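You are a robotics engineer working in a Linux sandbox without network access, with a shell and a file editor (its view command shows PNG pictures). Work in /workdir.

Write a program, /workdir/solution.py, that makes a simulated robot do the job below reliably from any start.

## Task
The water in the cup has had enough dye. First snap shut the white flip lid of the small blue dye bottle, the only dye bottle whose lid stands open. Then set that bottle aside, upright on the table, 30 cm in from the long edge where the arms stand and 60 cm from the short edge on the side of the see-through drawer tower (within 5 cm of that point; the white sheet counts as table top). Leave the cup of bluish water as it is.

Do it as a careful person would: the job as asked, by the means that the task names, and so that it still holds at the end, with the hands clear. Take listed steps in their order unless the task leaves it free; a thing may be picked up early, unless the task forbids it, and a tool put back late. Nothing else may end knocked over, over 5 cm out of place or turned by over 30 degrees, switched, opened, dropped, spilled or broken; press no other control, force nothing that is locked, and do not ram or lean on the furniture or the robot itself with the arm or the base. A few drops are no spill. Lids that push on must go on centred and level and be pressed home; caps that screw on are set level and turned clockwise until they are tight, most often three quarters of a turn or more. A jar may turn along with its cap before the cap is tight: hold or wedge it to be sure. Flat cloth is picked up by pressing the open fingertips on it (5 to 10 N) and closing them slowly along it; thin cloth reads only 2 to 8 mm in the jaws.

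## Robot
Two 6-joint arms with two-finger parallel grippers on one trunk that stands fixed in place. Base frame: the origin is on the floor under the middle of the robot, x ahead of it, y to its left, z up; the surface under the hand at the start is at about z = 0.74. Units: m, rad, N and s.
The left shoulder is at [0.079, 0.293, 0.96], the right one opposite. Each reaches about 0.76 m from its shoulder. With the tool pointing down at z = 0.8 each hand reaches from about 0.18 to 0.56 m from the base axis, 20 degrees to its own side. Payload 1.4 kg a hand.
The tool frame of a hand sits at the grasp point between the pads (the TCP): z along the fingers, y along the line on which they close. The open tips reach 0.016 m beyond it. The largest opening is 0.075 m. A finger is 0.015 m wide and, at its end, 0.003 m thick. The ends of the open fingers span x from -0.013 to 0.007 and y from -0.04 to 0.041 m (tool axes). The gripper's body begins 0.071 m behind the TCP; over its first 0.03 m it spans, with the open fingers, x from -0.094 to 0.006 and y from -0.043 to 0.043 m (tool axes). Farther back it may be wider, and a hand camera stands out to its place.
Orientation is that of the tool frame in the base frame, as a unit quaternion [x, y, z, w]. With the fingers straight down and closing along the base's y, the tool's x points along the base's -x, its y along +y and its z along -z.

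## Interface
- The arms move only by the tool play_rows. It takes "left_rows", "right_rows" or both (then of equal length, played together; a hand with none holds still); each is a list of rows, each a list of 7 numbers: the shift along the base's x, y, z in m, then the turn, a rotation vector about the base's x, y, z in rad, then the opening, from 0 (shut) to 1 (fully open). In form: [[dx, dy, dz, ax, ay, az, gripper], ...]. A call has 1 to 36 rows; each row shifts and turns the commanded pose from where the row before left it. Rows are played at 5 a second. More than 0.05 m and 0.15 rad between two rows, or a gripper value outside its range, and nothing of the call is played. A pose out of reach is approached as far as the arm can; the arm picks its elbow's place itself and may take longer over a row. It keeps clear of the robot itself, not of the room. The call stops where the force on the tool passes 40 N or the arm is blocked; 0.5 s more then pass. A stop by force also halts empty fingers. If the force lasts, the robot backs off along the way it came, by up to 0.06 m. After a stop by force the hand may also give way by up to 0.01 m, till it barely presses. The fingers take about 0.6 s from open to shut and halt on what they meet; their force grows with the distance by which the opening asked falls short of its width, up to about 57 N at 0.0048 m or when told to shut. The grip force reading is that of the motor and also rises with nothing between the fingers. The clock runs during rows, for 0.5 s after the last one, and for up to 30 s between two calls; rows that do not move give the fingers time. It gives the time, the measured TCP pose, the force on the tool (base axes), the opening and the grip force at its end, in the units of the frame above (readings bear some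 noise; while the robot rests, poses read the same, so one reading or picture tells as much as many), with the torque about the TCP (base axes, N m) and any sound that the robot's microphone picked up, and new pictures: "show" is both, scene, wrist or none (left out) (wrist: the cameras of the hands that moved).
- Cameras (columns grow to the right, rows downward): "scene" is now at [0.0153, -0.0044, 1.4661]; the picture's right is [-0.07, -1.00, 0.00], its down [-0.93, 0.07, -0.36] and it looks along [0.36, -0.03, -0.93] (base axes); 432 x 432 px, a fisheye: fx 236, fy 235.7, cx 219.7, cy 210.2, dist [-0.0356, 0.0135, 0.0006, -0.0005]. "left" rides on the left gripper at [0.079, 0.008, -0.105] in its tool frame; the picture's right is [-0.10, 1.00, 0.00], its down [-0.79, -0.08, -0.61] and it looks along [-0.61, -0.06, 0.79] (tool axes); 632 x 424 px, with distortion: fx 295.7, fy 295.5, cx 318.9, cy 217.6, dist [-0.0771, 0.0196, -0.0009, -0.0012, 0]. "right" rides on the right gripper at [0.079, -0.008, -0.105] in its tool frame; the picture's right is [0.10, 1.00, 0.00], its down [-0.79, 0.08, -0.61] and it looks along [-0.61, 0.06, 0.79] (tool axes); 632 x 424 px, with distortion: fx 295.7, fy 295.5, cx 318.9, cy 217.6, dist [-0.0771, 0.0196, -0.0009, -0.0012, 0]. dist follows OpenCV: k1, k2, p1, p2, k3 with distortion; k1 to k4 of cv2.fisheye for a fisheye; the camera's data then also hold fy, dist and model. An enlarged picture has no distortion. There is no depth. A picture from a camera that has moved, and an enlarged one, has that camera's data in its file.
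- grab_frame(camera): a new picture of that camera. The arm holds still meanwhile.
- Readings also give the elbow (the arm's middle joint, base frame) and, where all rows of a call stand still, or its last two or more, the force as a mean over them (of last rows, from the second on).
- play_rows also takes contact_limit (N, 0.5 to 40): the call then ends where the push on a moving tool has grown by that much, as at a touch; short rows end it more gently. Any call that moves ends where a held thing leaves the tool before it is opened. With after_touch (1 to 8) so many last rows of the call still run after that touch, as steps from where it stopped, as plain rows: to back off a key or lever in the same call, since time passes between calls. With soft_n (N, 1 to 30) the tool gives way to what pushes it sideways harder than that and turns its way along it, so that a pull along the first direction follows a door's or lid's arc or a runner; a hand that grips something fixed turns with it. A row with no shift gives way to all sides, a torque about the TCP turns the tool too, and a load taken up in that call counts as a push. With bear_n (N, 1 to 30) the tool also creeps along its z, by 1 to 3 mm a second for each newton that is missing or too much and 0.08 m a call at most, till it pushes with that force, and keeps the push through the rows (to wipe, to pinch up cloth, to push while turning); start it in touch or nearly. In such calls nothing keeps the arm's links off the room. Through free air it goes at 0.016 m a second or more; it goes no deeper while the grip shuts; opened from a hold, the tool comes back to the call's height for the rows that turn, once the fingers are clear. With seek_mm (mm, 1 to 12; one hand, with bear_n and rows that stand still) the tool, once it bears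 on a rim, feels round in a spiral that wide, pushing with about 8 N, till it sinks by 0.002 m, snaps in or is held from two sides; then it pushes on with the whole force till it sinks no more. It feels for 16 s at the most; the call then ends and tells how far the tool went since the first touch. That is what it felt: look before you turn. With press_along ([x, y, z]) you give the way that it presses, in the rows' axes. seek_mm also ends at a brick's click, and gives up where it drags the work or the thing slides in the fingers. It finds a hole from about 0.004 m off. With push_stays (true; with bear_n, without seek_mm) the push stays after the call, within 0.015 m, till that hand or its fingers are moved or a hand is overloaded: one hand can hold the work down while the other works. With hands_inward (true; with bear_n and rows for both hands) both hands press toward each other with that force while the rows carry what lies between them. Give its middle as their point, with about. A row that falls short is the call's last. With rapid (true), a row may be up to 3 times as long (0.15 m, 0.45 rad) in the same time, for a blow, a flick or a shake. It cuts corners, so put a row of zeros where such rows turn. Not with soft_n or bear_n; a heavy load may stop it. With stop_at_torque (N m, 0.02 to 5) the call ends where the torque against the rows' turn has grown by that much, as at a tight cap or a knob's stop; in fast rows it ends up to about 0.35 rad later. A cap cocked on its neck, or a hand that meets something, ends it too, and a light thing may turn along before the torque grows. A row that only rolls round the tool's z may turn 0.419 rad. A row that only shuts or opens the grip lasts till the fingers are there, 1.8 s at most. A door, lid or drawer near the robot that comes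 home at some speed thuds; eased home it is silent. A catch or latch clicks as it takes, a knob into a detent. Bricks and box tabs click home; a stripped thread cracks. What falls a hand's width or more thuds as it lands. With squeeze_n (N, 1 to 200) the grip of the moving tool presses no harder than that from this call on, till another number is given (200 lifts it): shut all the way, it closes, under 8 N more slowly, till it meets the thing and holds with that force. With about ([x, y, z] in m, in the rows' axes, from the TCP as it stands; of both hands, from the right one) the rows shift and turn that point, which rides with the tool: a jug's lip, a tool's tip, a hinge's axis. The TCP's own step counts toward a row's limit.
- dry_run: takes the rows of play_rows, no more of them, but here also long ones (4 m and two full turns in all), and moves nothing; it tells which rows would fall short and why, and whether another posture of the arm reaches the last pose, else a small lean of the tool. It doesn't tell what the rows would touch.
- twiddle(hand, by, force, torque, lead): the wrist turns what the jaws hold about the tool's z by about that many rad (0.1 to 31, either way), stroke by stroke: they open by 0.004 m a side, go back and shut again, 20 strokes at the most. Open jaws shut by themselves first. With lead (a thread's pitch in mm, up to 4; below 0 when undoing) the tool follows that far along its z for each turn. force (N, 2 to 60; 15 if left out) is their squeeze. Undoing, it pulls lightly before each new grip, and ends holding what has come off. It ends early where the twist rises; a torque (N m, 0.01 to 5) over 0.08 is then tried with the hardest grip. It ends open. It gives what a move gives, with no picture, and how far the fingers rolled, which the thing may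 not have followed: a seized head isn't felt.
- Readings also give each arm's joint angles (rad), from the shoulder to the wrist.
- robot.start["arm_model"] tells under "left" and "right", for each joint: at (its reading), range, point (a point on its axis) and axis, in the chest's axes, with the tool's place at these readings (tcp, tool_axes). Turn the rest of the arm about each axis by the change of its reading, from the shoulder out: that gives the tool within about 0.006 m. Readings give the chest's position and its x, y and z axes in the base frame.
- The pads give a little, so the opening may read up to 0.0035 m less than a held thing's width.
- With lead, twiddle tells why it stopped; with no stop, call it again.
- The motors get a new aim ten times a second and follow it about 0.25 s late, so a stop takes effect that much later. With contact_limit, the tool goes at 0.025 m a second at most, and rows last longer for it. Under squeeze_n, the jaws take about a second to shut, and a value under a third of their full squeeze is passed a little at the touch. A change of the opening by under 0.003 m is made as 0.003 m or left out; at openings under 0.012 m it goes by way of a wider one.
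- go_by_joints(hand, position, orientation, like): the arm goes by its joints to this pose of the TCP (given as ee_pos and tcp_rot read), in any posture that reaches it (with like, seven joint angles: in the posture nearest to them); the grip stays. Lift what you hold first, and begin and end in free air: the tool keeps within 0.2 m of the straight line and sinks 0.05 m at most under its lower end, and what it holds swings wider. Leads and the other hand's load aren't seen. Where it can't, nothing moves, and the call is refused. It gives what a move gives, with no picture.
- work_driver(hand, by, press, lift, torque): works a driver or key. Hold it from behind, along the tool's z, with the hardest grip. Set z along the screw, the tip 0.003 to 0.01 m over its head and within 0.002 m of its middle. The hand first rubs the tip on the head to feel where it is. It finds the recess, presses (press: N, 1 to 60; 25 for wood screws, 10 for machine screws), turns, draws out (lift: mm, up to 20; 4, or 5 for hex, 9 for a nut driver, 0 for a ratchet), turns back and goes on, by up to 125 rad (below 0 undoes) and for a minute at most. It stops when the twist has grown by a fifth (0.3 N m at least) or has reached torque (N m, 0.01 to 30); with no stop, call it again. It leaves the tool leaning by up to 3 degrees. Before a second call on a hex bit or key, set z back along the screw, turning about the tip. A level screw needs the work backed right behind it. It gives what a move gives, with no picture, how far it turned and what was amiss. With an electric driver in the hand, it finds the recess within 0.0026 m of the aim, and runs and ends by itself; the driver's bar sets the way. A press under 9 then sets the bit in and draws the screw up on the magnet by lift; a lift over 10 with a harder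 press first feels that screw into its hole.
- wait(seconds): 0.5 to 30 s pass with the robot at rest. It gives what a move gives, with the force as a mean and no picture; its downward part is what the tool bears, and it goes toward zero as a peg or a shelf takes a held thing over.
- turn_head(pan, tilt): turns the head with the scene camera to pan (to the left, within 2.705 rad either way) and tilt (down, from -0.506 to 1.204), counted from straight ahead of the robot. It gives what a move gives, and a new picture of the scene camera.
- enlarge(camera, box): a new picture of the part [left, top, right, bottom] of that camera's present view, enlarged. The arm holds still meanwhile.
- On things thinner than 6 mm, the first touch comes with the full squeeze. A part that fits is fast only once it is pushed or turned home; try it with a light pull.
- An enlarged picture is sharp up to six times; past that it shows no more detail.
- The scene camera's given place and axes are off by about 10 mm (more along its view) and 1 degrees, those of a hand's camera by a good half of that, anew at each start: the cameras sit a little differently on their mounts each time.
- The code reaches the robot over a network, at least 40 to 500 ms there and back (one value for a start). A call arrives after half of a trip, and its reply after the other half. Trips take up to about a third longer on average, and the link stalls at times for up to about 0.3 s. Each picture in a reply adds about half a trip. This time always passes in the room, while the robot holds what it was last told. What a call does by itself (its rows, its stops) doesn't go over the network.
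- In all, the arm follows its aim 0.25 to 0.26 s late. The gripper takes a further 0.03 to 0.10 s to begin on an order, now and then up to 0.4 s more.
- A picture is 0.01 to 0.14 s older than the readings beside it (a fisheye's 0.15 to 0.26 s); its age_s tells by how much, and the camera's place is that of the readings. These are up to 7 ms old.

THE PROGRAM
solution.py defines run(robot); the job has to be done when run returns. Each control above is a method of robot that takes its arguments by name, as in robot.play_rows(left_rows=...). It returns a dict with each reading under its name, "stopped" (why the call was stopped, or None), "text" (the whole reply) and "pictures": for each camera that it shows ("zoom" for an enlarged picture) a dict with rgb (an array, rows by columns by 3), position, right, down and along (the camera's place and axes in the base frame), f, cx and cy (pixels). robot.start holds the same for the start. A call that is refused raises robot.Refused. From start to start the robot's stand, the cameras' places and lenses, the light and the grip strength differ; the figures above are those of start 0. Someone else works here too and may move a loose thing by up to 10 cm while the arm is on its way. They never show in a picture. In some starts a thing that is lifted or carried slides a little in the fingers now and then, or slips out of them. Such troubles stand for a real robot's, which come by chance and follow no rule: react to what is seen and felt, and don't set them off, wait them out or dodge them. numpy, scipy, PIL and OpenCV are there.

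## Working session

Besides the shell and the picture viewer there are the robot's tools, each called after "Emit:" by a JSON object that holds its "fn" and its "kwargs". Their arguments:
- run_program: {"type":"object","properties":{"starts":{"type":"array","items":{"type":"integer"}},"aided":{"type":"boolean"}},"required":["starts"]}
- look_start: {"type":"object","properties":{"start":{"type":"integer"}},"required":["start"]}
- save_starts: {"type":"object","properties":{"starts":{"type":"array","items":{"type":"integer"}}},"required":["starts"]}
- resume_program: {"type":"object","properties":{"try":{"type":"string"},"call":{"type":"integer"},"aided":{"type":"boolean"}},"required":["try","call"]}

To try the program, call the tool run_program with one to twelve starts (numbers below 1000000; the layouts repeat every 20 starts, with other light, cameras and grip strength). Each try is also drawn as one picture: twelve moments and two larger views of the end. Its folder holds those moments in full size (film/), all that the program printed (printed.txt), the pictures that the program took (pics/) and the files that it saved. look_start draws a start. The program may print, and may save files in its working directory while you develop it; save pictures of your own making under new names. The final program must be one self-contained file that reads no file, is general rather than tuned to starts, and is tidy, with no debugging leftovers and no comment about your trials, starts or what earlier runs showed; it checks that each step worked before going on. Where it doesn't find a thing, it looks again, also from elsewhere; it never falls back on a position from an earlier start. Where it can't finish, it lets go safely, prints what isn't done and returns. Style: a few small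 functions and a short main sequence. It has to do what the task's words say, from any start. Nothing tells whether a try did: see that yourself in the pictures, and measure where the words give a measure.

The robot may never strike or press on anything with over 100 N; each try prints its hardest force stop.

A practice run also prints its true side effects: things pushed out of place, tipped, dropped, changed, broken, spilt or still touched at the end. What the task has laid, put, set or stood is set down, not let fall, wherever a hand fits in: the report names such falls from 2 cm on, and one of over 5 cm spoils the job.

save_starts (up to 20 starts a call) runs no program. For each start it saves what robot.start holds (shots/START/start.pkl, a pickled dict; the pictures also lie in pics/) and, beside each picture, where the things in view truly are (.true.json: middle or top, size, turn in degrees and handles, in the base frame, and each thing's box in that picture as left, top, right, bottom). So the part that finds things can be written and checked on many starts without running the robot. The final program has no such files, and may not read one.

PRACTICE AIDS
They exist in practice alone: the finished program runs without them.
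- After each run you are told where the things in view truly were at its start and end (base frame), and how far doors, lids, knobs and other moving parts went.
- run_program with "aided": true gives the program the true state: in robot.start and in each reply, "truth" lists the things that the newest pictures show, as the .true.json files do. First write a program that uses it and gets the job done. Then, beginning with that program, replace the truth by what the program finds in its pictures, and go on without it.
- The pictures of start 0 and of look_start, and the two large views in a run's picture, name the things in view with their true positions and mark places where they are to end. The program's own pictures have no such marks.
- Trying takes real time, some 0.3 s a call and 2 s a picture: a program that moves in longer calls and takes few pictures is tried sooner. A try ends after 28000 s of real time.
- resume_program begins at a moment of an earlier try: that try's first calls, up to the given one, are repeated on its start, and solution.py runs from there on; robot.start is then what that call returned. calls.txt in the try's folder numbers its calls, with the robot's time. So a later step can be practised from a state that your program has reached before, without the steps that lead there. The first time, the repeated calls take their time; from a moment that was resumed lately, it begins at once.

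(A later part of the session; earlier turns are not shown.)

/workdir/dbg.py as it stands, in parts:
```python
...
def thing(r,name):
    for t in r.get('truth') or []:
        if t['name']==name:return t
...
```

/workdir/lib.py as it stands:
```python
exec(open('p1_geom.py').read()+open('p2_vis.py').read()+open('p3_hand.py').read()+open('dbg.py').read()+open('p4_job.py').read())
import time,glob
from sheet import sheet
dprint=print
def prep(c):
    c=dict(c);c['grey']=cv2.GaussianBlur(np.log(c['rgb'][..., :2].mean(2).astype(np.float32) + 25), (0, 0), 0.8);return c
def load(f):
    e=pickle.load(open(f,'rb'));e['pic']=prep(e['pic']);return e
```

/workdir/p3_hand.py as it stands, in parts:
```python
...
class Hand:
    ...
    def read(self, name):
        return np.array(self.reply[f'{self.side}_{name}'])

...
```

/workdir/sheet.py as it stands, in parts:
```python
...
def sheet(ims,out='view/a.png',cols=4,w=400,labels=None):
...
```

Emit:
{"fn": "run_program", "kwargs": {"starts": [0,1,8,9,10,11], "aided": true}}

```text
start 0: the program ran to its end; ended at 227 s after 119 calls; force stops 4, the hardest at 40 N; side effects: none; picture: runs/014_start0/film.png
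truly, at the start (base frame, m): blue dye lid middle [0.3, 0.049, 0.816], turned to 150.0 degrees (shut 0.0, open 165.0); blue dye bottle middle [0.322, 0.06, 0.775], turned 118.0 degrees; table middle top [0.54, 0.145, 0.74], turned 90.0 degrees; bottle cap middle [0.322, 0.06, 0.805], turned 118.0 degrees; plastic cup middle [0.411, 0.128, 0.764], turned 90.0 degrees; small measuring spoon middle [0.368, 0.241, 0.745], turned 58.0 degrees; poster board middle [0.436, 0.144, 0.74], its own corners [[0.614, -0.135, 0.74], [0.614, 0.423, 0.74], [0.259, 0.424, 0.74], [0.258, -0.134, 0.74]], 100% lying open; rose scent vial middle [0.302, -0.006, 0.768], turned 115.0 degrees; big measuring spoon middle [0.445, 0.232, 0.751], turned 12.0 degrees; vial cap middle [0.325, -0.3, 0.746], turned 90.0 degrees; stir stick middle [0.66, 0.04, 0.741], turned -110.0 degrees; citric acid tub lid middle [0.302, -0.445, 0.824], turned 100.0 degrees; spare cup middle [0.72, 0.16, 0.763], turned 90.0 degrees; citric acid tub middle [0.302, -0.445, 0.784], turned 100.0 degrees; spare cup middle [0.735, 0.26, 0.763], turned 90.0 degrees
truly, at the end (base frame, m): blue dye lid middle [0.298, 0.051, 0.816], turned to 150.3 degrees (shut 0.0, open 165.0); blue dye bottle middle [0.32, 0.062, 0.775], turned 116.0 degrees; table middle top [0.54, 0.145, 0.74], turned 90.0 degrees; vial cap middle [0.325, -0.3, 0.746], turned 90.0 degrees; citric acid tub lid middle [0.302, -0.445, 0.824], turned 100.0 degrees; red dye lid middle [0.3, 0.505, 0.815], turned to -0.0 degrees (shut 0.0, open 165.0); small measuring spoon middle [0.368, 0.241, 0.745], turned 58.0 degrees; citric acid tub middle [0.302, -0.445, 0.784], turned 100.0 degrees; red dye bottle middle [0.3, 0.505, 0.774], turned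 78.0 degrees; bottle cap middle [0.32, 0.062, 0.805], turned 116.0 degrees; plastic cup middle [0.411, 0.128, 0.764], turned 100.0 degrees; big measuring spoon middle [0.445, 0.232, 0.751], turned 12.0 degrees; rose scent vial middle [0.302, -0.006, 0.768], turned 115.0 degrees; yellow dye bottle middle [0.308, 0.557, 0.774], turned 87.0 degrees; poster board middle [0.436, 0.144, 0.74], its own corners [[0.614, -0.135, 0.74], [0.614, 0.423, 0.74], [0.259, 0.424, 0.74], [0.258, -0.134, 0.74]], 100% lying open; baking soda tub lid middle [0.308, -0.555, 0.824], turned 110.0 degrees
truly, parts that move: blue dye lid turns from 0 (shut) to 165 (open) degrees: 150 at the start, 150 to 150.3 on the way, 150.3 at the end; red dye lid turns from 0 (shut) to 165 (open) degrees: -0 at the start, -0 to -0 on the way, -0 at the end; yellow dye lid turns from 0 (shut) to 165 (open) degrees: -0 at the start, -0 to -0 on the way, -0 at the end
the right hand was stopped: stopped in row 4 (right hand): the force on the tool passed its limit at 40 N (the readings are from after the stop); the commanded pose is now the measured one
the right hand was stopped: stopped in row 4 (right hand): the force on the tool passed its limit at 40 N (the readings are from after the stop); the commanded pose is now the measured one
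the right hand was stopped: stopped in row 4 (right hand): the force on the tool passed its limit at 40 N (the readings are from after the stop); the commanded pose is now the measured one
the right hand was stopped: stopped in row 4 (right hand): the force on the tool passed its limit at 40 N (the readings are from after the stop); the commanded pose is now the measured one
Not done: the lid is not shut and the bottle is not set aside.

start 1: the program ran to its end; ended at 161 s after 76 calls; force stops 0; side effects: none; picture: runs/014_start1/film.png
truly, at the start (base frame, m): blue dye lid middle [0.3, -0.001, 0.816], turned to 150.0 degrees (shut 0.0, open 165.0); blue dye bottle middle [0.322, 0.01, 0.775], turned 118.0 degrees; table middle top [0.54, 0.095, 0.74], turned 90.0 degrees; bottle cap middle [0.322, 0.01, 0.805], turned 118.0 degrees; plastic cup middle [0.411, 0.078, 0.764], turned 90.0 degrees; small measuring spoon middle [0.368, 0.191, 0.745], turned 58.0 degrees; rose scent vial middle [0.302, -0.056, 0.768], turned 115.0 degrees; poster board middle [0.436, 0.094, 0.74], its own corners [[0.614, -0.185, 0.74], [0.614, 0.373, 0.74], [0.259, 0.374, 0.74], [0.258, -0.184, 0.74]], 100% lying open; big measuring spoon middle [0.445, 0.182, 0.751], turned 12.0 degrees; lamp head middle [0.496, 0.38, 1.025], turned to 0.2 degrees (shut 0.0, open 45.0); vial cap middle [0.325, -0.35, 0.746], turned 90.0 degrees; red dye bottle middle [0.3, 0.455, 0.774], turned 78.0 degrees; stir stick middle [0.66, -0.01, 0.741], turned -110.0 degrees; citric acid tub lid middle [0.302, -0.495, 0.824], turned 100.0 degrees; citric acid tub middle [0.302, -0.495, 0.784], turned 100.0 degrees; spare cup middle [0.72, 0.11, 0.763], turned 90.0 degrees
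truly, at the end (base frame, m): blue dye lid middle [0.3, -0.001, 0.816], turned to 150.1 degrees (shut 0.0, open 165.0); blue dye bottle middle [0.322, 0.01, 0.775], turned 117.0 degrees; table middle top [0.54, 0.095, 0.74], turned 90.0 degrees; red dye lid middle [0.3, 0.455, 0.815], turned to -0.0 degrees (shut 0.0, open 165.0); red dye bottle middle [0.3, 0.455, 0.774], turned 78.0 degrees; yellow dye lid middle [0.308, 0.507, 0.815], turned to -0.0 degrees (shut 0.0, open 165.0); vial cap middle [0.325, -0.35, 0.746], turned 90.0 degrees; small measuring spoon middle [0.368, 0.191, 0.745], turned 58.0 degrees; rose scent vial middle [0.302, -0.056, 0.768], turned 115.0 degrees; yellow dye bottle middle [0.308, 0.507, 0.774], turned 87.0 degrees; citric acid tub lid middle [0.302, -0.495, 0.824], turned 100.0 degrees; bottle cap middle [0.322, 0.01, 0.805], turned 117.0 degrees; citric acid tub middle [0.302, -0.495, 0.784], turned 100.0 degrees; green dye bottle middle [0.3, 0.559, 0.774], turned 96.0 degrees; big measuring spoon middle [0.445, 0.182, 0.751], turned 12.0 degrees; plastic cup middle [0.412, 0.079, 0.764], turned 92.0 degrees
truly, parts that move: blue dye lid turns from 0 (shut) to 165 (open) degrees: 150 at the start, 150 to 150.1 on the way, 150.1 at the end; lamp head turns from 0 (shut) to 45 (open) degrees: 0.2 at the start, 0.2 to 0.2 on the way, 0.2 at the end; lamp button slides from 0 (shut) to 2 (open) mm: -0 at the start, -0 to -0 on the way, -0 at the end; red dye lid turns from 0 (shut) to 165 (open) degrees: -0 at the start, -0 to -0 on the way, -0 at the end; yellow dye lid turns from 0 (shut) to 165 (open) degrees: -0 at the start, -0 to -0 on the way, -0 at the end; green dye lid turns from 0 (shut) to 165 (open) degrees: -0 at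 the start, -0 to -0 on the way, -0 at the end
the left hand does not see the bottle where it was
the left hand does not see the bottle where it was
the right hand does not get to its place
the left hand does not see the bottle where it was
Not done: the lid is not shut and the bottle is not set aside.

start 8: the program ran to its end; ended at 419 s after 261 calls; force stops 0; side effects: none; picture: runs/014_start8/film.png
truly, at the start (base frame, m): blue dye lid middle [0.35, 0.049, 0.816], turned to 150.0 degrees (shut 0.0, open 165.0); blue dye bottle middle [0.372, 0.06, 0.775], turned 118.0 degrees; table middle top [0.59, 0.145, 0.74], turned 90.0 degrees; bottle cap middle [0.372, 0.06, 0.805], turned 118.0 degrees; rose scent vial middle [0.352, -0.005, 0.768], turned 115.0 degrees; plastic cup middle [0.461, 0.128, 0.764], turned 90.0 degrees; vial cap middle [0.375, -0.3, 0.746], turned 90.0 degrees; small measuring spoon middle [0.418, 0.241, 0.745], turned 58.0 degrees; poster board middle [0.486, 0.145, 0.74], its own corners [[0.664, -0.134, 0.74], [0.664, 0.423, 0.74], [0.309, 0.424, 0.74], [0.308, -0.134, 0.74]], 100% lying open; big measuring spoon middle [0.495, 0.232, 0.751], turned 12.0 degrees; citric acid tub lid middle [0.352, -0.445, 0.824], turned 100.0 degrees; lamp head middle [0.546, 0.43, 1.025], turned to 0.2 degrees (shut 0.0, open 45.0); citric acid tub middle [0.352, -0.445, 0.784], turned 100.0 degrees; red dye lid middle [0.35, 0.505, 0.815], turned to -0.0 degrees (shut 0.0, open 165.0); glass mixing bowl middle [0.515, -0.435, 0.783], turned 90.0 degrees; red dye bottle middle [0.35, 0.505, 0.774], turned 78.0 degrees
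truly, at the end (base frame, m): blue dye lid middle [0.373, 0.061, 0.817], turned to 7.0 degrees (shut 0.0, open 165.0); blue dye bottle middle [0.373, 0.061, 0.775], turned 120.0 degrees; table middle top [0.59, 0.145, 0.74], turned 90.0 degrees; citric acid tub lid middle [0.352, -0.445, 0.824], turned 100.0 degrees; vial cap middle [0.375, -0.3, 0.746], turned 90.0 degrees; small measuring spoon middle [0.418, 0.241, 0.745], turned 58.0 degrees; citric acid tub middle [0.352, -0.445, 0.784], turned 100.0 degrees; red dye bottle middle [0.35, 0.505, 0.774], turned 78.0 degrees; bottle cap middle [0.373, 0.061, 0.805], turned 120.0 degrees; lamp head middle [0.546, 0.43, 1.025], turned to 0.2 degrees (shut 0.0, open 45.0); rose scent vial middle [0.352, -0.005, 0.768], turned 115.0 degrees; yellow dye bottle middle [0.358, 0.557, 0.774], turned 87.0 degrees; plastic cup middle [0.466, 0.128, 0.764], turned 124.0 degrees; baking soda tub lid middle [0.358, -0.555, 0.824], turned 110.0 degrees; green dye lid middle [0.35, 0.609, 0.815], turned to -0.0 degrees (shut 0.0, open 165.0); big measuring spoon middle [0.495, 0.232, 0.751], turned 12.0 degrees
truly, parts that move: blue dye lid turns from 0 (shut) to 165 (open) degrees: 150 at the start, 7 to 150.1 on the way, 7 at the end; lamp head turns from 0 (shut) to 45 (open) degrees: 0.2 at the start, 0.2 to 0.2 on the way, 0.2 at the end; red dye lid turns from 0 (shut) to 165 (open) degrees: -0 at the start, -0 to -0 on the way, -0 at the end; yellow dye lid turns from 0 (shut) to 165 (open) degrees: -0 at the start, -0 to -0 on the way, -0 at the end; green dye lid turns from 0 (shut) to 165 (open) degrees: -0 at the start, -0 to -0 on the way, -0 at the end
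the lid does not click shut
the blue dye bottle was not found
the blue dye bottle was not found
the blue dye bottle was not found
Not done: the lid is not shut and the bottle is not set aside.

start 9: the program ran to its end; ended at 97 s after 62 calls; force stops 0; side effects: none; picture: runs/014_start9/film.png
truly, at the start (base frame, m): blue dye lid middle [0.35, 0.049, 0.816], turned to 150.0 degrees (shut 0.0, open 165.0); blue dye bottle middle [0.372, 0.06, 0.775], turned 118.0 degrees; table middle top [0.59, 0.145, 0.74], turned 90.0 degrees; rose scent vial middle [0.352, -0.006, 0.768], turned 115.0 degrees; bottle cap middle [0.372, 0.06, 0.805], turned 118.0 degrees; plastic cup middle [0.461, 0.128, 0.764], turned 90.0 degrees; vial cap middle [0.375, -0.3, 0.746], turned 90.0 degrees; small measuring spoon middle [0.418, 0.241, 0.745], turned 58.0 degrees; poster board middle [0.486, 0.144, 0.74], its own corners [[0.664, -0.135, 0.74], [0.664, 0.423, 0.74], [0.309, 0.424, 0.74], [0.308, -0.134, 0.74]], 100% lying open; big measuring spoon middle [0.495, 0.232, 0.751], turned 12.0 degrees; citric acid tub lid middle [0.352, -0.445, 0.824], turned 100.0 degrees; lamp head middle [0.546, 0.43, 1.025], turned to 0.2 degrees (shut 0.0, open 45.0); citric acid tub middle [0.352, -0.445, 0.784], turned 100.0 degrees; red dye lid middle [0.35, 0.505, 0.815], turned to -0.0 degrees (shut 0.0, open 165.0); red dye bottle middle [0.35, 0.505, 0.774], turned 78.0 degrees; glass mixing bowl middle [0.515, -0.435, 0.783], turned 90.0 degrees
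truly, at the end (base frame, m): blue dye lid middle [0.35, 0.049, 0.816], turned to 150.0 degrees (shut 0.0, open 165.0); blue dye bottle middle [0.372, 0.06, 0.775], turned 118.0 degrees; table middle top [0.59, 0.145, 0.74], turned 90.0 degrees; vial cap middle [0.375, -0.3, 0.746], turned 90.0 degrees; citric acid tub lid middle [0.352, -0.445, 0.824], turned 100.0 degrees; small measuring spoon middle [0.418, 0.241, 0.745], turned 58.0 degrees; citric acid tub middle [0.352, -0.445, 0.784], turned 100.0 degrees; red dye bottle middle [0.35, 0.505, 0.774], turned 78.0 degrees; bottle cap middle [0.372, 0.06, 0.805], turned 118.0 degrees; lamp head middle [0.546, 0.43, 1.025], turned to 0.2 degrees (shut 0.0, open 45.0); rose scent vial middle [0.352, -0.006, 0.768], turned 115.0 degrees; plastic cup middle [0.461, 0.128, 0.764], turned 90.0 degrees; yellow dye bottle middle [0.358, 0.557, 0.774], turned 87.0 degrees; big measuring spoon middle [0.495, 0.232, 0.751], turned 12.0 degrees; baking soda tub lid middle [0.358, -0.555, 0.824], turned 110.0 degrees; poster board middle [0.486, 0.144, 0.74], its own corners [[0.664, -0.135, 0.74], [0.664, 0.423, 0.74], [0.309, 0.424, 0.74], [0.308, -0.134, 0.74]], 100% lying open
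truly, parts that move: blue dye lid turns from 0 (shut) to 165 (open) degrees: 150 at the start, 150 to 150 on the way, 150 at the end; lamp head turns from 0 (shut) to 45 (open) degrees: 0.2 at the start, 0.2 to 0.2 on the way, 0.2 at the end; red dye lid turns from 0 (shut) to 165 (open) degrees: -0 at the start, -0 to -0 on the way, -0 at the end; yellow dye lid turns from 0 (shut) to 165 (open) degrees: -0 at the start, -0 to -0 on the way, -0 at the end
the left hand does not see the bottle where it was
the left hand does not see the bottle where it was
the left hand does not see the bottle where it was
the left hand does not see the bottle where it was
Not done: the lid is not shut and the bottle is not set aside.

start 10: the program ran to its end; ended at 171 s after 109 calls; force stops 0; side effects: none; picture: runs/014_start10/film.png
truly, at the start (base frame, m): blue dye lid middle [0.35, 0.049, 0.816], turned to 150.0 degrees (shut 0.0, open 165.0); blue dye bottle middle [0.372, 0.06, 0.775], turned 118.0 degrees; table middle top [0.59, 0.145, 0.74], turned 90.0 degrees; bottle cap middle [0.372, 0.06, 0.805], turned 118.0 degrees; small measuring spoon middle [0.418, 0.241, 0.745], turned 58.0 degrees; plastic cup middle [0.461, 0.128, 0.764], turned 90.0 degrees; poster board middle [0.486, 0.144, 0.74], its own corners [[0.664, -0.135, 0.74], [0.664, 0.423, 0.74], [0.309, 0.424, 0.74], [0.308, -0.134, 0.74]], 100% lying open; big measuring spoon middle [0.495, 0.232, 0.751], turned 12.0 degrees; rose scent vial middle [0.352, -0.006, 0.768], turned 115.0 degrees; lamp head middle [0.546, 0.43, 1.025], turned to 0.2 degrees (shut 0.0, open 45.0); vial cap middle [0.375, -0.3, 0.746], turned 90.0 degrees; red dye bottle middle [0.35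, 0.505, 0.774], turned 78.0 degrees; citric acid tub lid middle [0.352, -0.445, 0.824], turned 100.0 degrees; citric acid tub middle [0.352, -0.445, 0.784], turned 100.0 degrees; stir stick middle [0.71, 0.04, 0.741], turned -110.0 degrees
truly, at the end (base frame, m): blue dye lid middle [0.601, -0.036, 0.816], turned to -0.0 degrees (shut 0.0, open 165.0); blue dye bottle middle [0.6, -0.036, 0.775], turned 113.0 degrees; table middle top [0.59, 0.145, 0.74], turned 90.0 degrees; vial cap middle [0.375, -0.3, 0.746], turned 90.0 degrees; citric acid tub lid middle [0.352, -0.445, 0.824], turned 100.0 degrees; small measuring spoon middle [0.418, 0.241, 0.745], turned 58.0 degrees; citric acid tub middle [0.352, -0.445, 0.784], turned 100.0 degrees; lamp head middle [0.546, 0.43, 1.025], turned to 0.2 degrees (shut 0.0, open 45.0); rose scent vial middle [0.352, -0.006, 0.768], turned 115.0 degrees; yellow dye bottle middle [0.358, 0.557, 0.774], turned 87.0 degrees; plastic cup middle [0.465, 0.126, 0.764], turned 108.0 degrees; big measuring spoon middle [0.495, 0.232, 0.751], turned 12.0 degrees; baking soda tub lid middle [0.358, -0.555, 0.824], turned 110.0 degrees; poster board middle [0.486, 0.144, 0.74], its own corners [[0.664, -0.135, 0.74], [0.664, 0.423, 0.74], [0.309, 0.424, 0.74], [0.308, -0.134, 0.74]], 100% lying open; green dye bottle middle [0.35, 0.609, 0.774], turned 96.0 degrees; glass mixing bowl middle [0.515, -0.435, 0.783], turned 90.0 degrees
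truly, parts that move: blue dye lid turns from 0 (shut) to 165 (open) degrees: 150 at the start, 0 to 150.1 on the way, -0 at the end; lamp head turns from 0 (shut) to 45 (open) degrees: 0.2 at the start, 0.2 to 0.2 on the way, 0.2 at the end; red dye lid turns from 0 (shut) to 165 (open) degrees: -0 at the start, -0 to -0 on the way, -0 at the end; yellow dye lid turns from 0 (shut) to 165 (open) degrees: -0 at the start, -0 to -0 on the way, -0 at the end; green dye lid turns from 0 (shut) to 165 (open) degrees: -0 at the start, -0 to -0 on the way, -0 at the end

start 11: the program ran to its end; ended at 245 s after 160 calls; force stops 0; side effects: none; picture: runs/014_start11/film.png
truly, at the start (base frame, m): blue dye lid middle [0.35, 0.049, 0.816], turned to 150.0 degrees (shut 0.0, open 165.0); blue dye bottle middle [0.372, 0.06, 0.775], turned 118.0 degrees; table middle top [0.59, 0.145, 0.74], turned 90.0 degrees; rose scent vial middle [0.352, -0.006, 0.768], turned 115.0 degrees; bottle cap middle [0.372, 0.06, 0.805], turned 118.0 degrees; plastic cup middle [0.461, 0.128, 0.764], turned 90.0 degrees; small measuring spoon middle [0.418, 0.241, 0.745], turned 58.0 degrees; vial cap middle [0.375, -0.3, 0.746], turned 90.0 degrees; poster board middle [0.486, 0.144, 0.74], its own corners [[0.664, -0.135, 0.74], [0.664, 0.423, 0.74], [0.309, 0.424, 0.74], [0.308, -0.134, 0.74]], 100% lying open; big measuring spoon middle [0.495, 0.232, 0.751], turned 12.0 degrees; lamp head middle [0.546, 0.43, 1.025], turned to 0.2 degrees (shut 0.0, open 45.0); citric acid tub lid middle [0.352, -0.445, 0.824], turned 100.0 degrees; citric acid tub middle [0.352, -0.445, 0.784], turned 100.0 degrees; red dye bottle middle [0.35, 0.505, 0.774],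 turned 78.0 degrees; glass mixing bowl middle [0.515, -0.435, 0.783], turned 90.0 degrees
truly, at the end (base frame, m): blue dye lid middle [0.597, -0.005, 0.817], turned to 7.7 degrees (shut 0.0, open 165.0); blue dye bottle middle [0.597, -0.005, 0.775], turned 115.0 degrees; table middle top [0.59, 0.145, 0.74], turned 90.0 degrees; vial cap middle [0.375, -0.3, 0.746], turned 90.0 degrees; citric acid tub lid middle [0.352, -0.445, 0.824], turned 100.0 degrees; small measuring spoon middle [0.418, 0.241, 0.745], turned 58.0 degrees; citric acid tub middle [0.352, -0.445, 0.784], turned 100.0 degrees; lamp head middle [0.546, 0.43, 1.025], turned to 0.2 degrees (shut 0.0, open 45.0); rose scent vial middle [0.352, -0.006, 0.768], turned 115.0 degrees; yellow dye bottle middle [0.358, 0.557, 0.774], turned 87.0 degrees; plastic cup middle [0.461, 0.129, 0.764], turned 103.0 degrees; big measuring spoon middle [0.495, 0.232, 0.751], turned 12.0 degrees; baking soda tub lid middle [0.358, -0.555, 0.824], turned 110.0 degrees; poster board middle [0.486, 0.144, 0.74], its own corners [[0.664, -0.135, 0.74], [0.664, 0.423, 0.74], [0.309, 0.424, 0.74], [0.308, -0.134, 0.74]], 100% lying open; green dye bottle middle [0.35, 0.609, 0.774], turned 96.0 degrees; glass mixing bowl middle [0.515, -0.435, 0.783], turned 90.0 degrees
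truly, parts that move: blue dye lid turns from 0 (shut) to 165 (open) degrees: 150 at the start, 7.7 to 150.1 on the way, 7.7 at the end; lamp head turns from 0 (shut) to 45 (open) degrees: 0.2 at the start, 0.2 to 0.2 on the way, 0.2 at the end; red dye lid turns from 0 (shut) to 165 (open) degrees: -0 at the start, -0 to -0 on the way, -0 at the end; yellow dye lid turns from 0 (shut) to 165 (open) degrees: -0 at the start, -0 to -0 on the way, -0 at the end; green dye lid turns from 0 (shut) to 165 (open) degrees: -0 at the start, -0 to -0 on the way, -0 at the end
the left hand does not see the bottle where it was
```

```bash
cd /workdir; for s in 0 1 9; do echo == $s; head -14 runs/014_start$s/dbg.txt | cut -c1-200; done; echo; grep -v "^blue\|^table" runs/014_start11/dbg.txt | cut -c1-170
```

```text
== 0
calib left [ 2.  -0.1 -5.4] 0.68
calib right [ 11.1   5.5 -10.9] 0.49
calib right [ 10.8   5.7 -10.6] 0.47
0 scene  at [330.  57. 817.] [ -1.   1. 208. 153.] 0.66 
blueness [ 0.09 -0.05]
table 0.69 0.41 0.0 0.252 -0.593
1 left [-34.9 -76.9  36.1] at [322.  53. 811.] [ -1.  -3. 208. 150.] 0.73 (150.0, ([0.322, 0.06, 0.775], 0, 118.0), [0.411, 0.128])
2 left [-3.8 -3.1 27.4] at [320.  50. 810.] [ -1.  -3. 208. 150.] 0.56 (150.0, ([0.322, 0.06, 0.775], 0, 118.0), [0.411, 0.128])
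3 left [-0.4 -0.  -7.8] at [319.  51. 810.] [ -1.  -3. 208. 150.] 0.47 (150.0, ([0.322, 0.06, 0.775], 0, 118.0), [0.411, 0.128])
  >> right 43.9 {'right hand out of reach, approached as far as the arm can': "row 3 (row 3: the arm would meet the robot's body; short by 0.008 m and 0.0 rad)", 'stops so far': '1, the hardest at 40 
  >> right 45.5 {'stops so far': '1, the hardest at 40 N'} None
  >> right 48.1 {'stops so far': '1, the hardest at 40 N'} None
  >> right 49.7 {'stops so far': '1, the hardest at 40 N'} None
  >> right 55.1 {'stops so far': '1, the hardest at 40 N'} None
== 1
calib left [ 0.9 -0.4  2. ] 0.64
calib right [1.4 2.4 0.9] 0.65
0 scene  at [329.  18. 812.] [  0.   1. 208. 153.] 0.72 
blueness [ 0.11 -0.07]
table 0.72 0.49 -0.5 0.252 -0.641
1 left [-40.8 -83.3  31.6] at [319.   3. 821.] [ -4.  -0. 208. 149.] 0.74 (150.0, ([0.322, 0.01, 0.775], 0, 118.0), [0.411, 0.078])
2 left [-0.8  0.8 21.6] at [318.   3. 821.] [ -4.  -0. 210. 149.] 0.4 (150.0, ([0.322, 0.01, 0.775], 0, 118.0), [0.411, 0.078])
3 scene  at [329.  18. 811.] [  0.   1. 208. 153.] 0.71 
blueness [ 0.09 -0.08]
table 0.72 0.46 -0.5 0.252 -0.623
4 left [-40.1 -86.3  32. ] at [320.   2. 821.] [ -4.  -0. 208. 150.] 0.73 (150.0, ([0.322, 0.01, 0.775], 0, 118.0), [0.411, 0.078])
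5 left [-2.7  0.4 23. ] at [317.   3. 821.] [ -4.  -0. 210. 150.] 0.4 (150.0, ([0.322, 0.01, 0.775], 0, 118.0), [0.411, 0.078])
6 scene  at [329.  18. 811.] [  0.   1. 208. 153.] 0.71 
blueness [ 0.09 -0.07]
== 9
calib left [1.8 1.7 7.3] 0.69
calib right [ 1.4 -7.2  4.7] 0.56
0 scene  at [373.  57. 797.] [ -1.   1. 208. 150.] 0.69 
blueness [ 0.15 -0.08]
table 0.74 0.43 0.0 0.291 -0.626
1 left [-23.6 -71.2  31.5] at [372.  63. 812.] [  2.   5. 210. 149.] 0.67 (150.0, ([0.372, 0.06, 0.775], 0, 118.0), [0.461, 0.128])
2 left [-0.9  1.3 33. ] at [371.  65. 812.] [  2.   5. 211. 149.] 0.3 (150.0, ([0.372, 0.06, 0.775], 0, 118.0), [0.461, 0.128])
  >> left 26.7 {'left hand out of reach, approached as far as the arm can': 'row 3 (row 3: joint 4 at its end (1 is at the shoulder); short by 0.01 m and 0.0 rad)'} None
3 scene  at [373.  57. 797.] [ -1.   1. 208. 150.] 0.68 
blueness [ 0.14 -0.09]
table 0.74 0.46 0.0 0.294 -0.626
4 left [-24.2 -74.1  33.4] at [372.  63. 812.] [  2.   5. 209. 149.] 0.69 (150.0, ([0.372, 0.06, 0.775], 0, 118.0), [0.461, 0.128])
5 left [-0.5  2.6 32.2] at [371.  64. 812.] [  2.   5. 211. 149.] 0.33 (150.0, ([0.372, 0.06, 0.775], 0, 118.0), [0.461, 0.128])
  >> left 49.2 {'left hand out of reach, approached as far as the arm can': 'row 3 (row 3: joint 4 at its end (1 is at the shoulder); short by 0.008 m and 0.0 rad)'} None

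calib left [ 8.2  3.2 -4.6] 0.61
calib right [-8.4  2.  10.8] 0.58
0 scene  at [378.  56. 791.] [ -1.   1. 208. 153.] 0.72 
1 left [-30.1 -68.8  31.8] at [367.  59. 819.] [ -2.   2. 206. 149.] 0.72 (150.0, ([0.372, 0.06, 0.775], 0, 118.0), [0.461, 0.128])
2 left [ 1.6  1.2 26.4] at [369.  60. 819.] [ -2.   2. 208. 149.] 0.36 (150.0, ([0.372, 0.06, 0.775], 0, 118.0), [0.461, 0.128])
  >> left 28.8 {'left hand out of reach, approached as far as the arm can': 'row 6 (row 6: joint 4 at its end (1 is at the shoulder); short by 0.009 m and 0.0 rad)'} None
3 scene  at [376.  55. 794.] [ -1.   1. 208. 150.] 0.71 
4 left [-29.5 -72.   31.7] at [367.  59. 819.] [ -2.   2. 206. 149.] 0.73 (150.0, ([0.372, 0.06, 0.775], 0, 118.0), [0.461, 0.128])
5 left [ 2.1  0.6 26. ] at [370.  60. 819.] [ -2.   2. 207. 149.] 0.49 (150.0, ([0.372, 0.06, 0.775], 0, 118.0), [0.461, 0.128])
6 left [ 0.5  1.9 -9.6] at [372.  63. 820.] [ -2.   2. 207. 149.] 0.42 (150.0, ([0.372, 0.06, 0.775], 0, 118.0), [0.461, 0.128])
7 right [78.2 46.5 15. ] at [372.  68. 821.] [ -1.  -3. 200. 150.] 0.6 (150.0, ([0.372, 0.06, 0.774], 0, 118.0), [0.461, 0.128])
8 right [54.7 -1.7 -2.4] at [370.  68. 823.] [ -1.  -2. 203. 150.] 0.66 (150.0, ([0.372, 0.06, 0.775], 0, 118.0), [0.461, 0.128])
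9 right [47.3  0.  -5.1] at [371.  67. 822.] [ -1.  -2. 201. 150.] 0.66 (150.1, ([0.372, 0.061, 0.775], 0, 118.0), [0.461, 0.128])
10 right [64.7  6.2 15. ] at [377.  77. 819.] [ -4.  -0. 203. 150.] 0.58 (10.4, ([0.375, 0.063, 0.775], 2, 119.0), [0.461, 0.128])
lid [210.   13.9] False
11 right [98.8 21.9  7.8] at [379.  78. 817.] [ -5.   0. 218. 150.] 0.5 (10.4, ([0.375, 0.063, 0.775], 2, 119.0), [0.461, 0.128])
12 right [50.  12.4  3.4] at [377.  74. 819.] [ -3.  -1. 203. 150.] 0.55 (10.4, ([0.375, 0.063, 0.775], 2, 119.0), [0.461, 0.128])
13 right [43.  10.5 -6.7] at [375.  76. 820.] [ -4.  -0. 190. 150.] 0.59 (10.4, ([0.375, 0.063, 0.775], 2, 118.0), [0.461, 0.128])
14 right [55.2  3.5 10.1] at [376.  75. 823.] [ -6.   1. 185. 150.] 0.44 (7.8, ([0.375, 0.062, 0.775], 6, 118.0), [0.462, 0.128])
lid [190.8   0.8] False
15 scene  at [363.  52. 818.] [-1. -1. 19.  0.] 0.63 
way [222. -66.  -0.]
16 right [-79.3 -47.3  54.5] at [378.  67. 817.] [-2. -2. 10.  2.] 0.68 (7.8, ([0.372, 0.059, 0.775], 0, 118.0), [0.462, 0.129])
17 right [-21.  -20.6   0.5] at [376.  66. 817.] [-2. -2. -9.  2.] 0.65 (7.8, ([0.372, 0.059, 0.775], 0, 118.0), [0.462, 0.129])
18 right [  8.8   1.7 -48. ] at [370.  65. 818.] [-1. -4. 26.  1.] 0.59 (7.8, ([0.372, 0.059, 0.775], 0, 118.0), [0.462, 0.129])
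19 right [  3.6  -3.5 -44.4] at [371.  67. 817.] [-2. -3. 71.  3.] 0.63 (7.8, ([0.372, 0.059, 0.775], 0, 118.0), [0.462, 0.129])
20 right [  3.9  -4.5 -43.8] at [372.  66. 817.] [-2. -2. 90.  3.] 0.58 (7.8, ([0.372, 0.058, 0.775], 0, 118.0), [0.461, 0.129])
21 right [  3.2  -6.8 -44.8] at [591.  -1. 840.] [ -1.  -4. 104.   6.] 0.63 (7.8, ([0.593, -0.006, 0.798], 1, 117.0), [0.461, 0.129])
down -1.1 [ -4.1  -3.  -13.9]
22 scene  at [593. -11. 807.] [-1.  0. -5. -0.] 0.7 
way [ -5. -12.  -0.]
```

View /workdir/runs/014_start0/film.png

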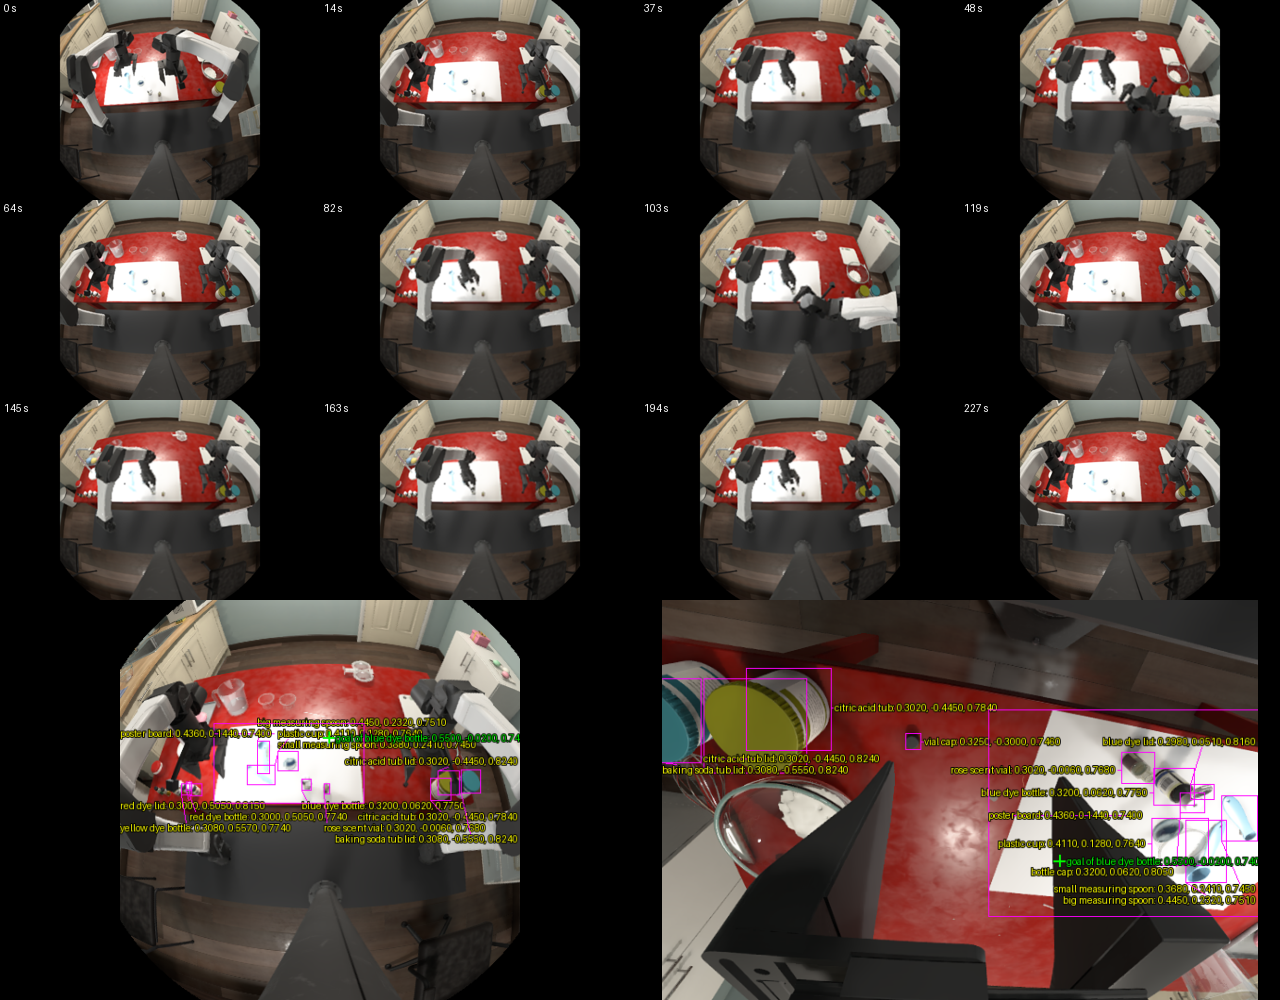

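```bash
cd /workdir && grep -v "^blue\|^table" runs/014_start8/dbg.txt | cut -c1-150 | head -22; grep -v "^blue\|^table" runs/014_start10/dbg.txt | cut -c1-150 | sed -n 4,13p; python3 - <<'E'
exec(open('lib.py').read())
for s in (8,10,0):
  print(s,[(int(f[-7:-4]),c['yaw'],c['tilt']) for f in sorted(glob.glob(f'runs/014_start{s}/look*.pkl')) for c in [thing(pickle.load(open(f,'rb')),'plastic cup')] if c])
fs=['1/fit002','9/fit002','11/fit002','11/fit006','11/fit009','11/fit010','11/fit014','8/fit007','8/fit011','8/fit016']
sheet([cv2.imread(f'runs/014_start{f}.jpg')[...,::-1] for f in fs],cols=5,w=300,labels=fs)
E
```

```text
calib left [-0.4  1.5 -9.3] 0.63
calib right [ 3.6 -1.3  0.9] 0.57
0 scene  at [373.  77. 807.] [  1.   1. 209. 149.] 0.73 
1 left [-35.8 -94.8  33.4] at [372.  56. 816.] [ -2.   1. 209. 149.] 0.72 (150.0, ([0.372, 0.06, 0.775], 0, 118.0), [0.461, 0.128])
2 left [-2.5  1.5 25.7] at [369.  57. 816.] [ -2.   1. 209. 149.] 0.59 (150.0, ([0.372, 0.06, 0.775], 0, 118.0), [0.461, 0.128])
3 left [-0.4  0.  -8.8] at [370.  58. 816.] [ -2.   1. 209. 149.] 0.61 (150.0, ([0.372, 0.06, 0.775], 0, 118.0), [0.461, 0.128])
4 right [69.9 27.3 -0.1] at [356.  77. 845.] [  6.  -3. 212. 149.] 0.64 (150.0, ([0.371, 0.06, 0.774], 0, 118.0), [0.461, 0.129])
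5 right [51.6 -2.  -2. ] at [355.  74. 843.] [  6.  -2. 212. 149.] 0.67 (150.1, ([0.371, 0.06, 0.775], 0, 118.0), [0.461, 0.129])
6 right [48.2  7.5 -5.3] at [355.  75. 842.] [  6.  -3. 205. 149.] 0.57 (150.1, ([0.371, 0.06, 0.775], 0, 118.0), [0.461, 0.129])
7 right [62.1  7.  13.7] at [358.  81. 843.] [  5.  -1. 204. 149.] 0.58 (13.4, ([0.373, 0.062, 0.775], 2, 119.0), [0.464, 0.126])
lid [208.1  16.2] False
8 right [61.9 46.9 -2.7] at [360.  82. 843.] [  2.  -1. 196. 149.] 0.49 (13.4, ([0.373, 0.062, 0.775], 2, 119.0), [0.464, 0.126])
9 right [49.4  2.9  4.4] at [354.  82. 837.] [  5.  -0. 195. 149.] 0.6 (13.4, ([0.373, 0.061, 0.775], 2, 119.0), [0.464, 0.127])
10 right [46.1 -9.6 -5.7] at [355.  79. 837.] [  5.   0. 205. 149.] 0.56 (13.3, ([0.373, 0.061, 0.775], 2, 118.0), [0.465, 0.127])
11 right [60.8  2.3 12.7] at [358.  85. 839.] [  4.   1. 210. 149.] 0.56 (8.3, ([0.373, 0.061, 0.775], 3, 119.0), [0.465, 0.127])
lid [208.9  12.8] False
12 right [71.1 42.5  1.3] at [362.  88. 838.] [  1.   1. 203. 149.] 0.49 (8.2, ([0.373, 0.061, 0.775], 3, 119.0), [0.465, 0.127])
13 right [48.4 -6.1 -3.1] at [357.  81. 838.] [  4.   0. 205. 149.] 0.59 (8.2, ([0.373, 0.06, 0.775], 3, 119.0), [0.465, 0.127])
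14 right [45.8  9.4 -7. ] at [357.  80. 839.] [  4.   0. 192. 149.] 0.55 (8.2, ([0.372, 0.06, 0.775], 3, 118.0), [0.466, 0.125])
15 right [56.4  6.5 11.4] at [357.  82. 841.] [  4.   1. 192. 149.] 0.59 (7.0, ([0.372, 0.06, 0.775], 3, 118.0), [0.466, 0.129])
lid [205.7  10.3] False
16 scene  at [356.  73. 842.] [ 1. -1.  7.  0.] 0.4 
1 left [-30.3 -67.4  32.9] at [370.  59. 814.] [ -0.   0. 207. 148.] 0.66 (150.0, ([0.372, 0.06, 0.775], 0, 118.0), [0.461, 0.128])
2 left [ 0.1  0.4 29.2] at [370.  59. 813.] [ -0.   0. 208. 148.] 0.44 (150.0, ([0.372, 0.06, 0.775], 0, 118.0), [0.461, 0.128])
3 left [ 0.7 -0.2 -9.6] at [371.  60. 814.] [ -0.   0. 208. 148.] 0.6 (150.0, ([0.372, 0.06, 0.775], 0, 118.0), [0.461, 0.128])
4 right [78.  35.7 27.2] at [370.  63. 806.] [  0.   2. 207. 135.] 0.63 (150.0, ([0.372, 0.06, 0.775], 0, 118.0), [0.461, 0.126])
5 right [55.3 -0.3 -2.1] at [372.  62. 806.] [  1.   2. 207. 135.] 0.68 (150.1, ([0.372, 0.06, 0.775], 0, 118.0), [0.461, 0.126])
6 right [47.2 -3.8 -5.1] at [374.  60. 806.] [  1.   2. 207. 135.] 0.66 (150.1, ([0.372, 0.06, 0.775], 0, 118.0), [0.461, 0.126])
  >> right 82.9 {'heard': 'click'} None
7 right [61.1  6.1  9.2] at [375.  67. 804.] [ -3.   4. 209. 135.] 0.56 (-0.0, ([0.373, 0.061, 0.775], 2, 119.0), [0.461, 0.126])
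lid [215.9   4.7] True
8 scene  at [384.  56. 785.] [-2.  0. 15.  2.] 0.72 
8 [(1, 90.0, 1), (2, 90.0, 1), (3, 90.0, 1), (4, 90.0, 0), (5, 90.0, 0), (6, 90.0, 0), (7, 97.0, 1), (8, 97.0, 1), (9, 101.0, 0), (10, 104.0, 0), (11, 106.0, 1), (12, 106.0, 1), (13, 106.0, 1), (14, 105.0, 0), (15, 114.0, 0)]
10 [(1, 90.0, 1), (2, 90.0, 1), (3, 90.0, 1), (4, 90.0, 0), (5, 93.0, 0), (6, 93.0, 0), (7, 93.0, 1), (9, 98.0, 1), (10, 98.0, 1), (11, 98.0, 1), (12, 99.0, 0), (13, 104.0, 1)]
0 [(1, 90.0, 1), (2, 90.0, 1), (3, 90.0, 1), (5, 95.0, 0), (6, 95.0, 0), (7, 95.0, 0), (9, 95.0, 1), (10, 95.0, 1), (11, 95.0, 1), (13, 100.0, 0), (14, 100.0, 0), (15, 100.0, 0)]
```

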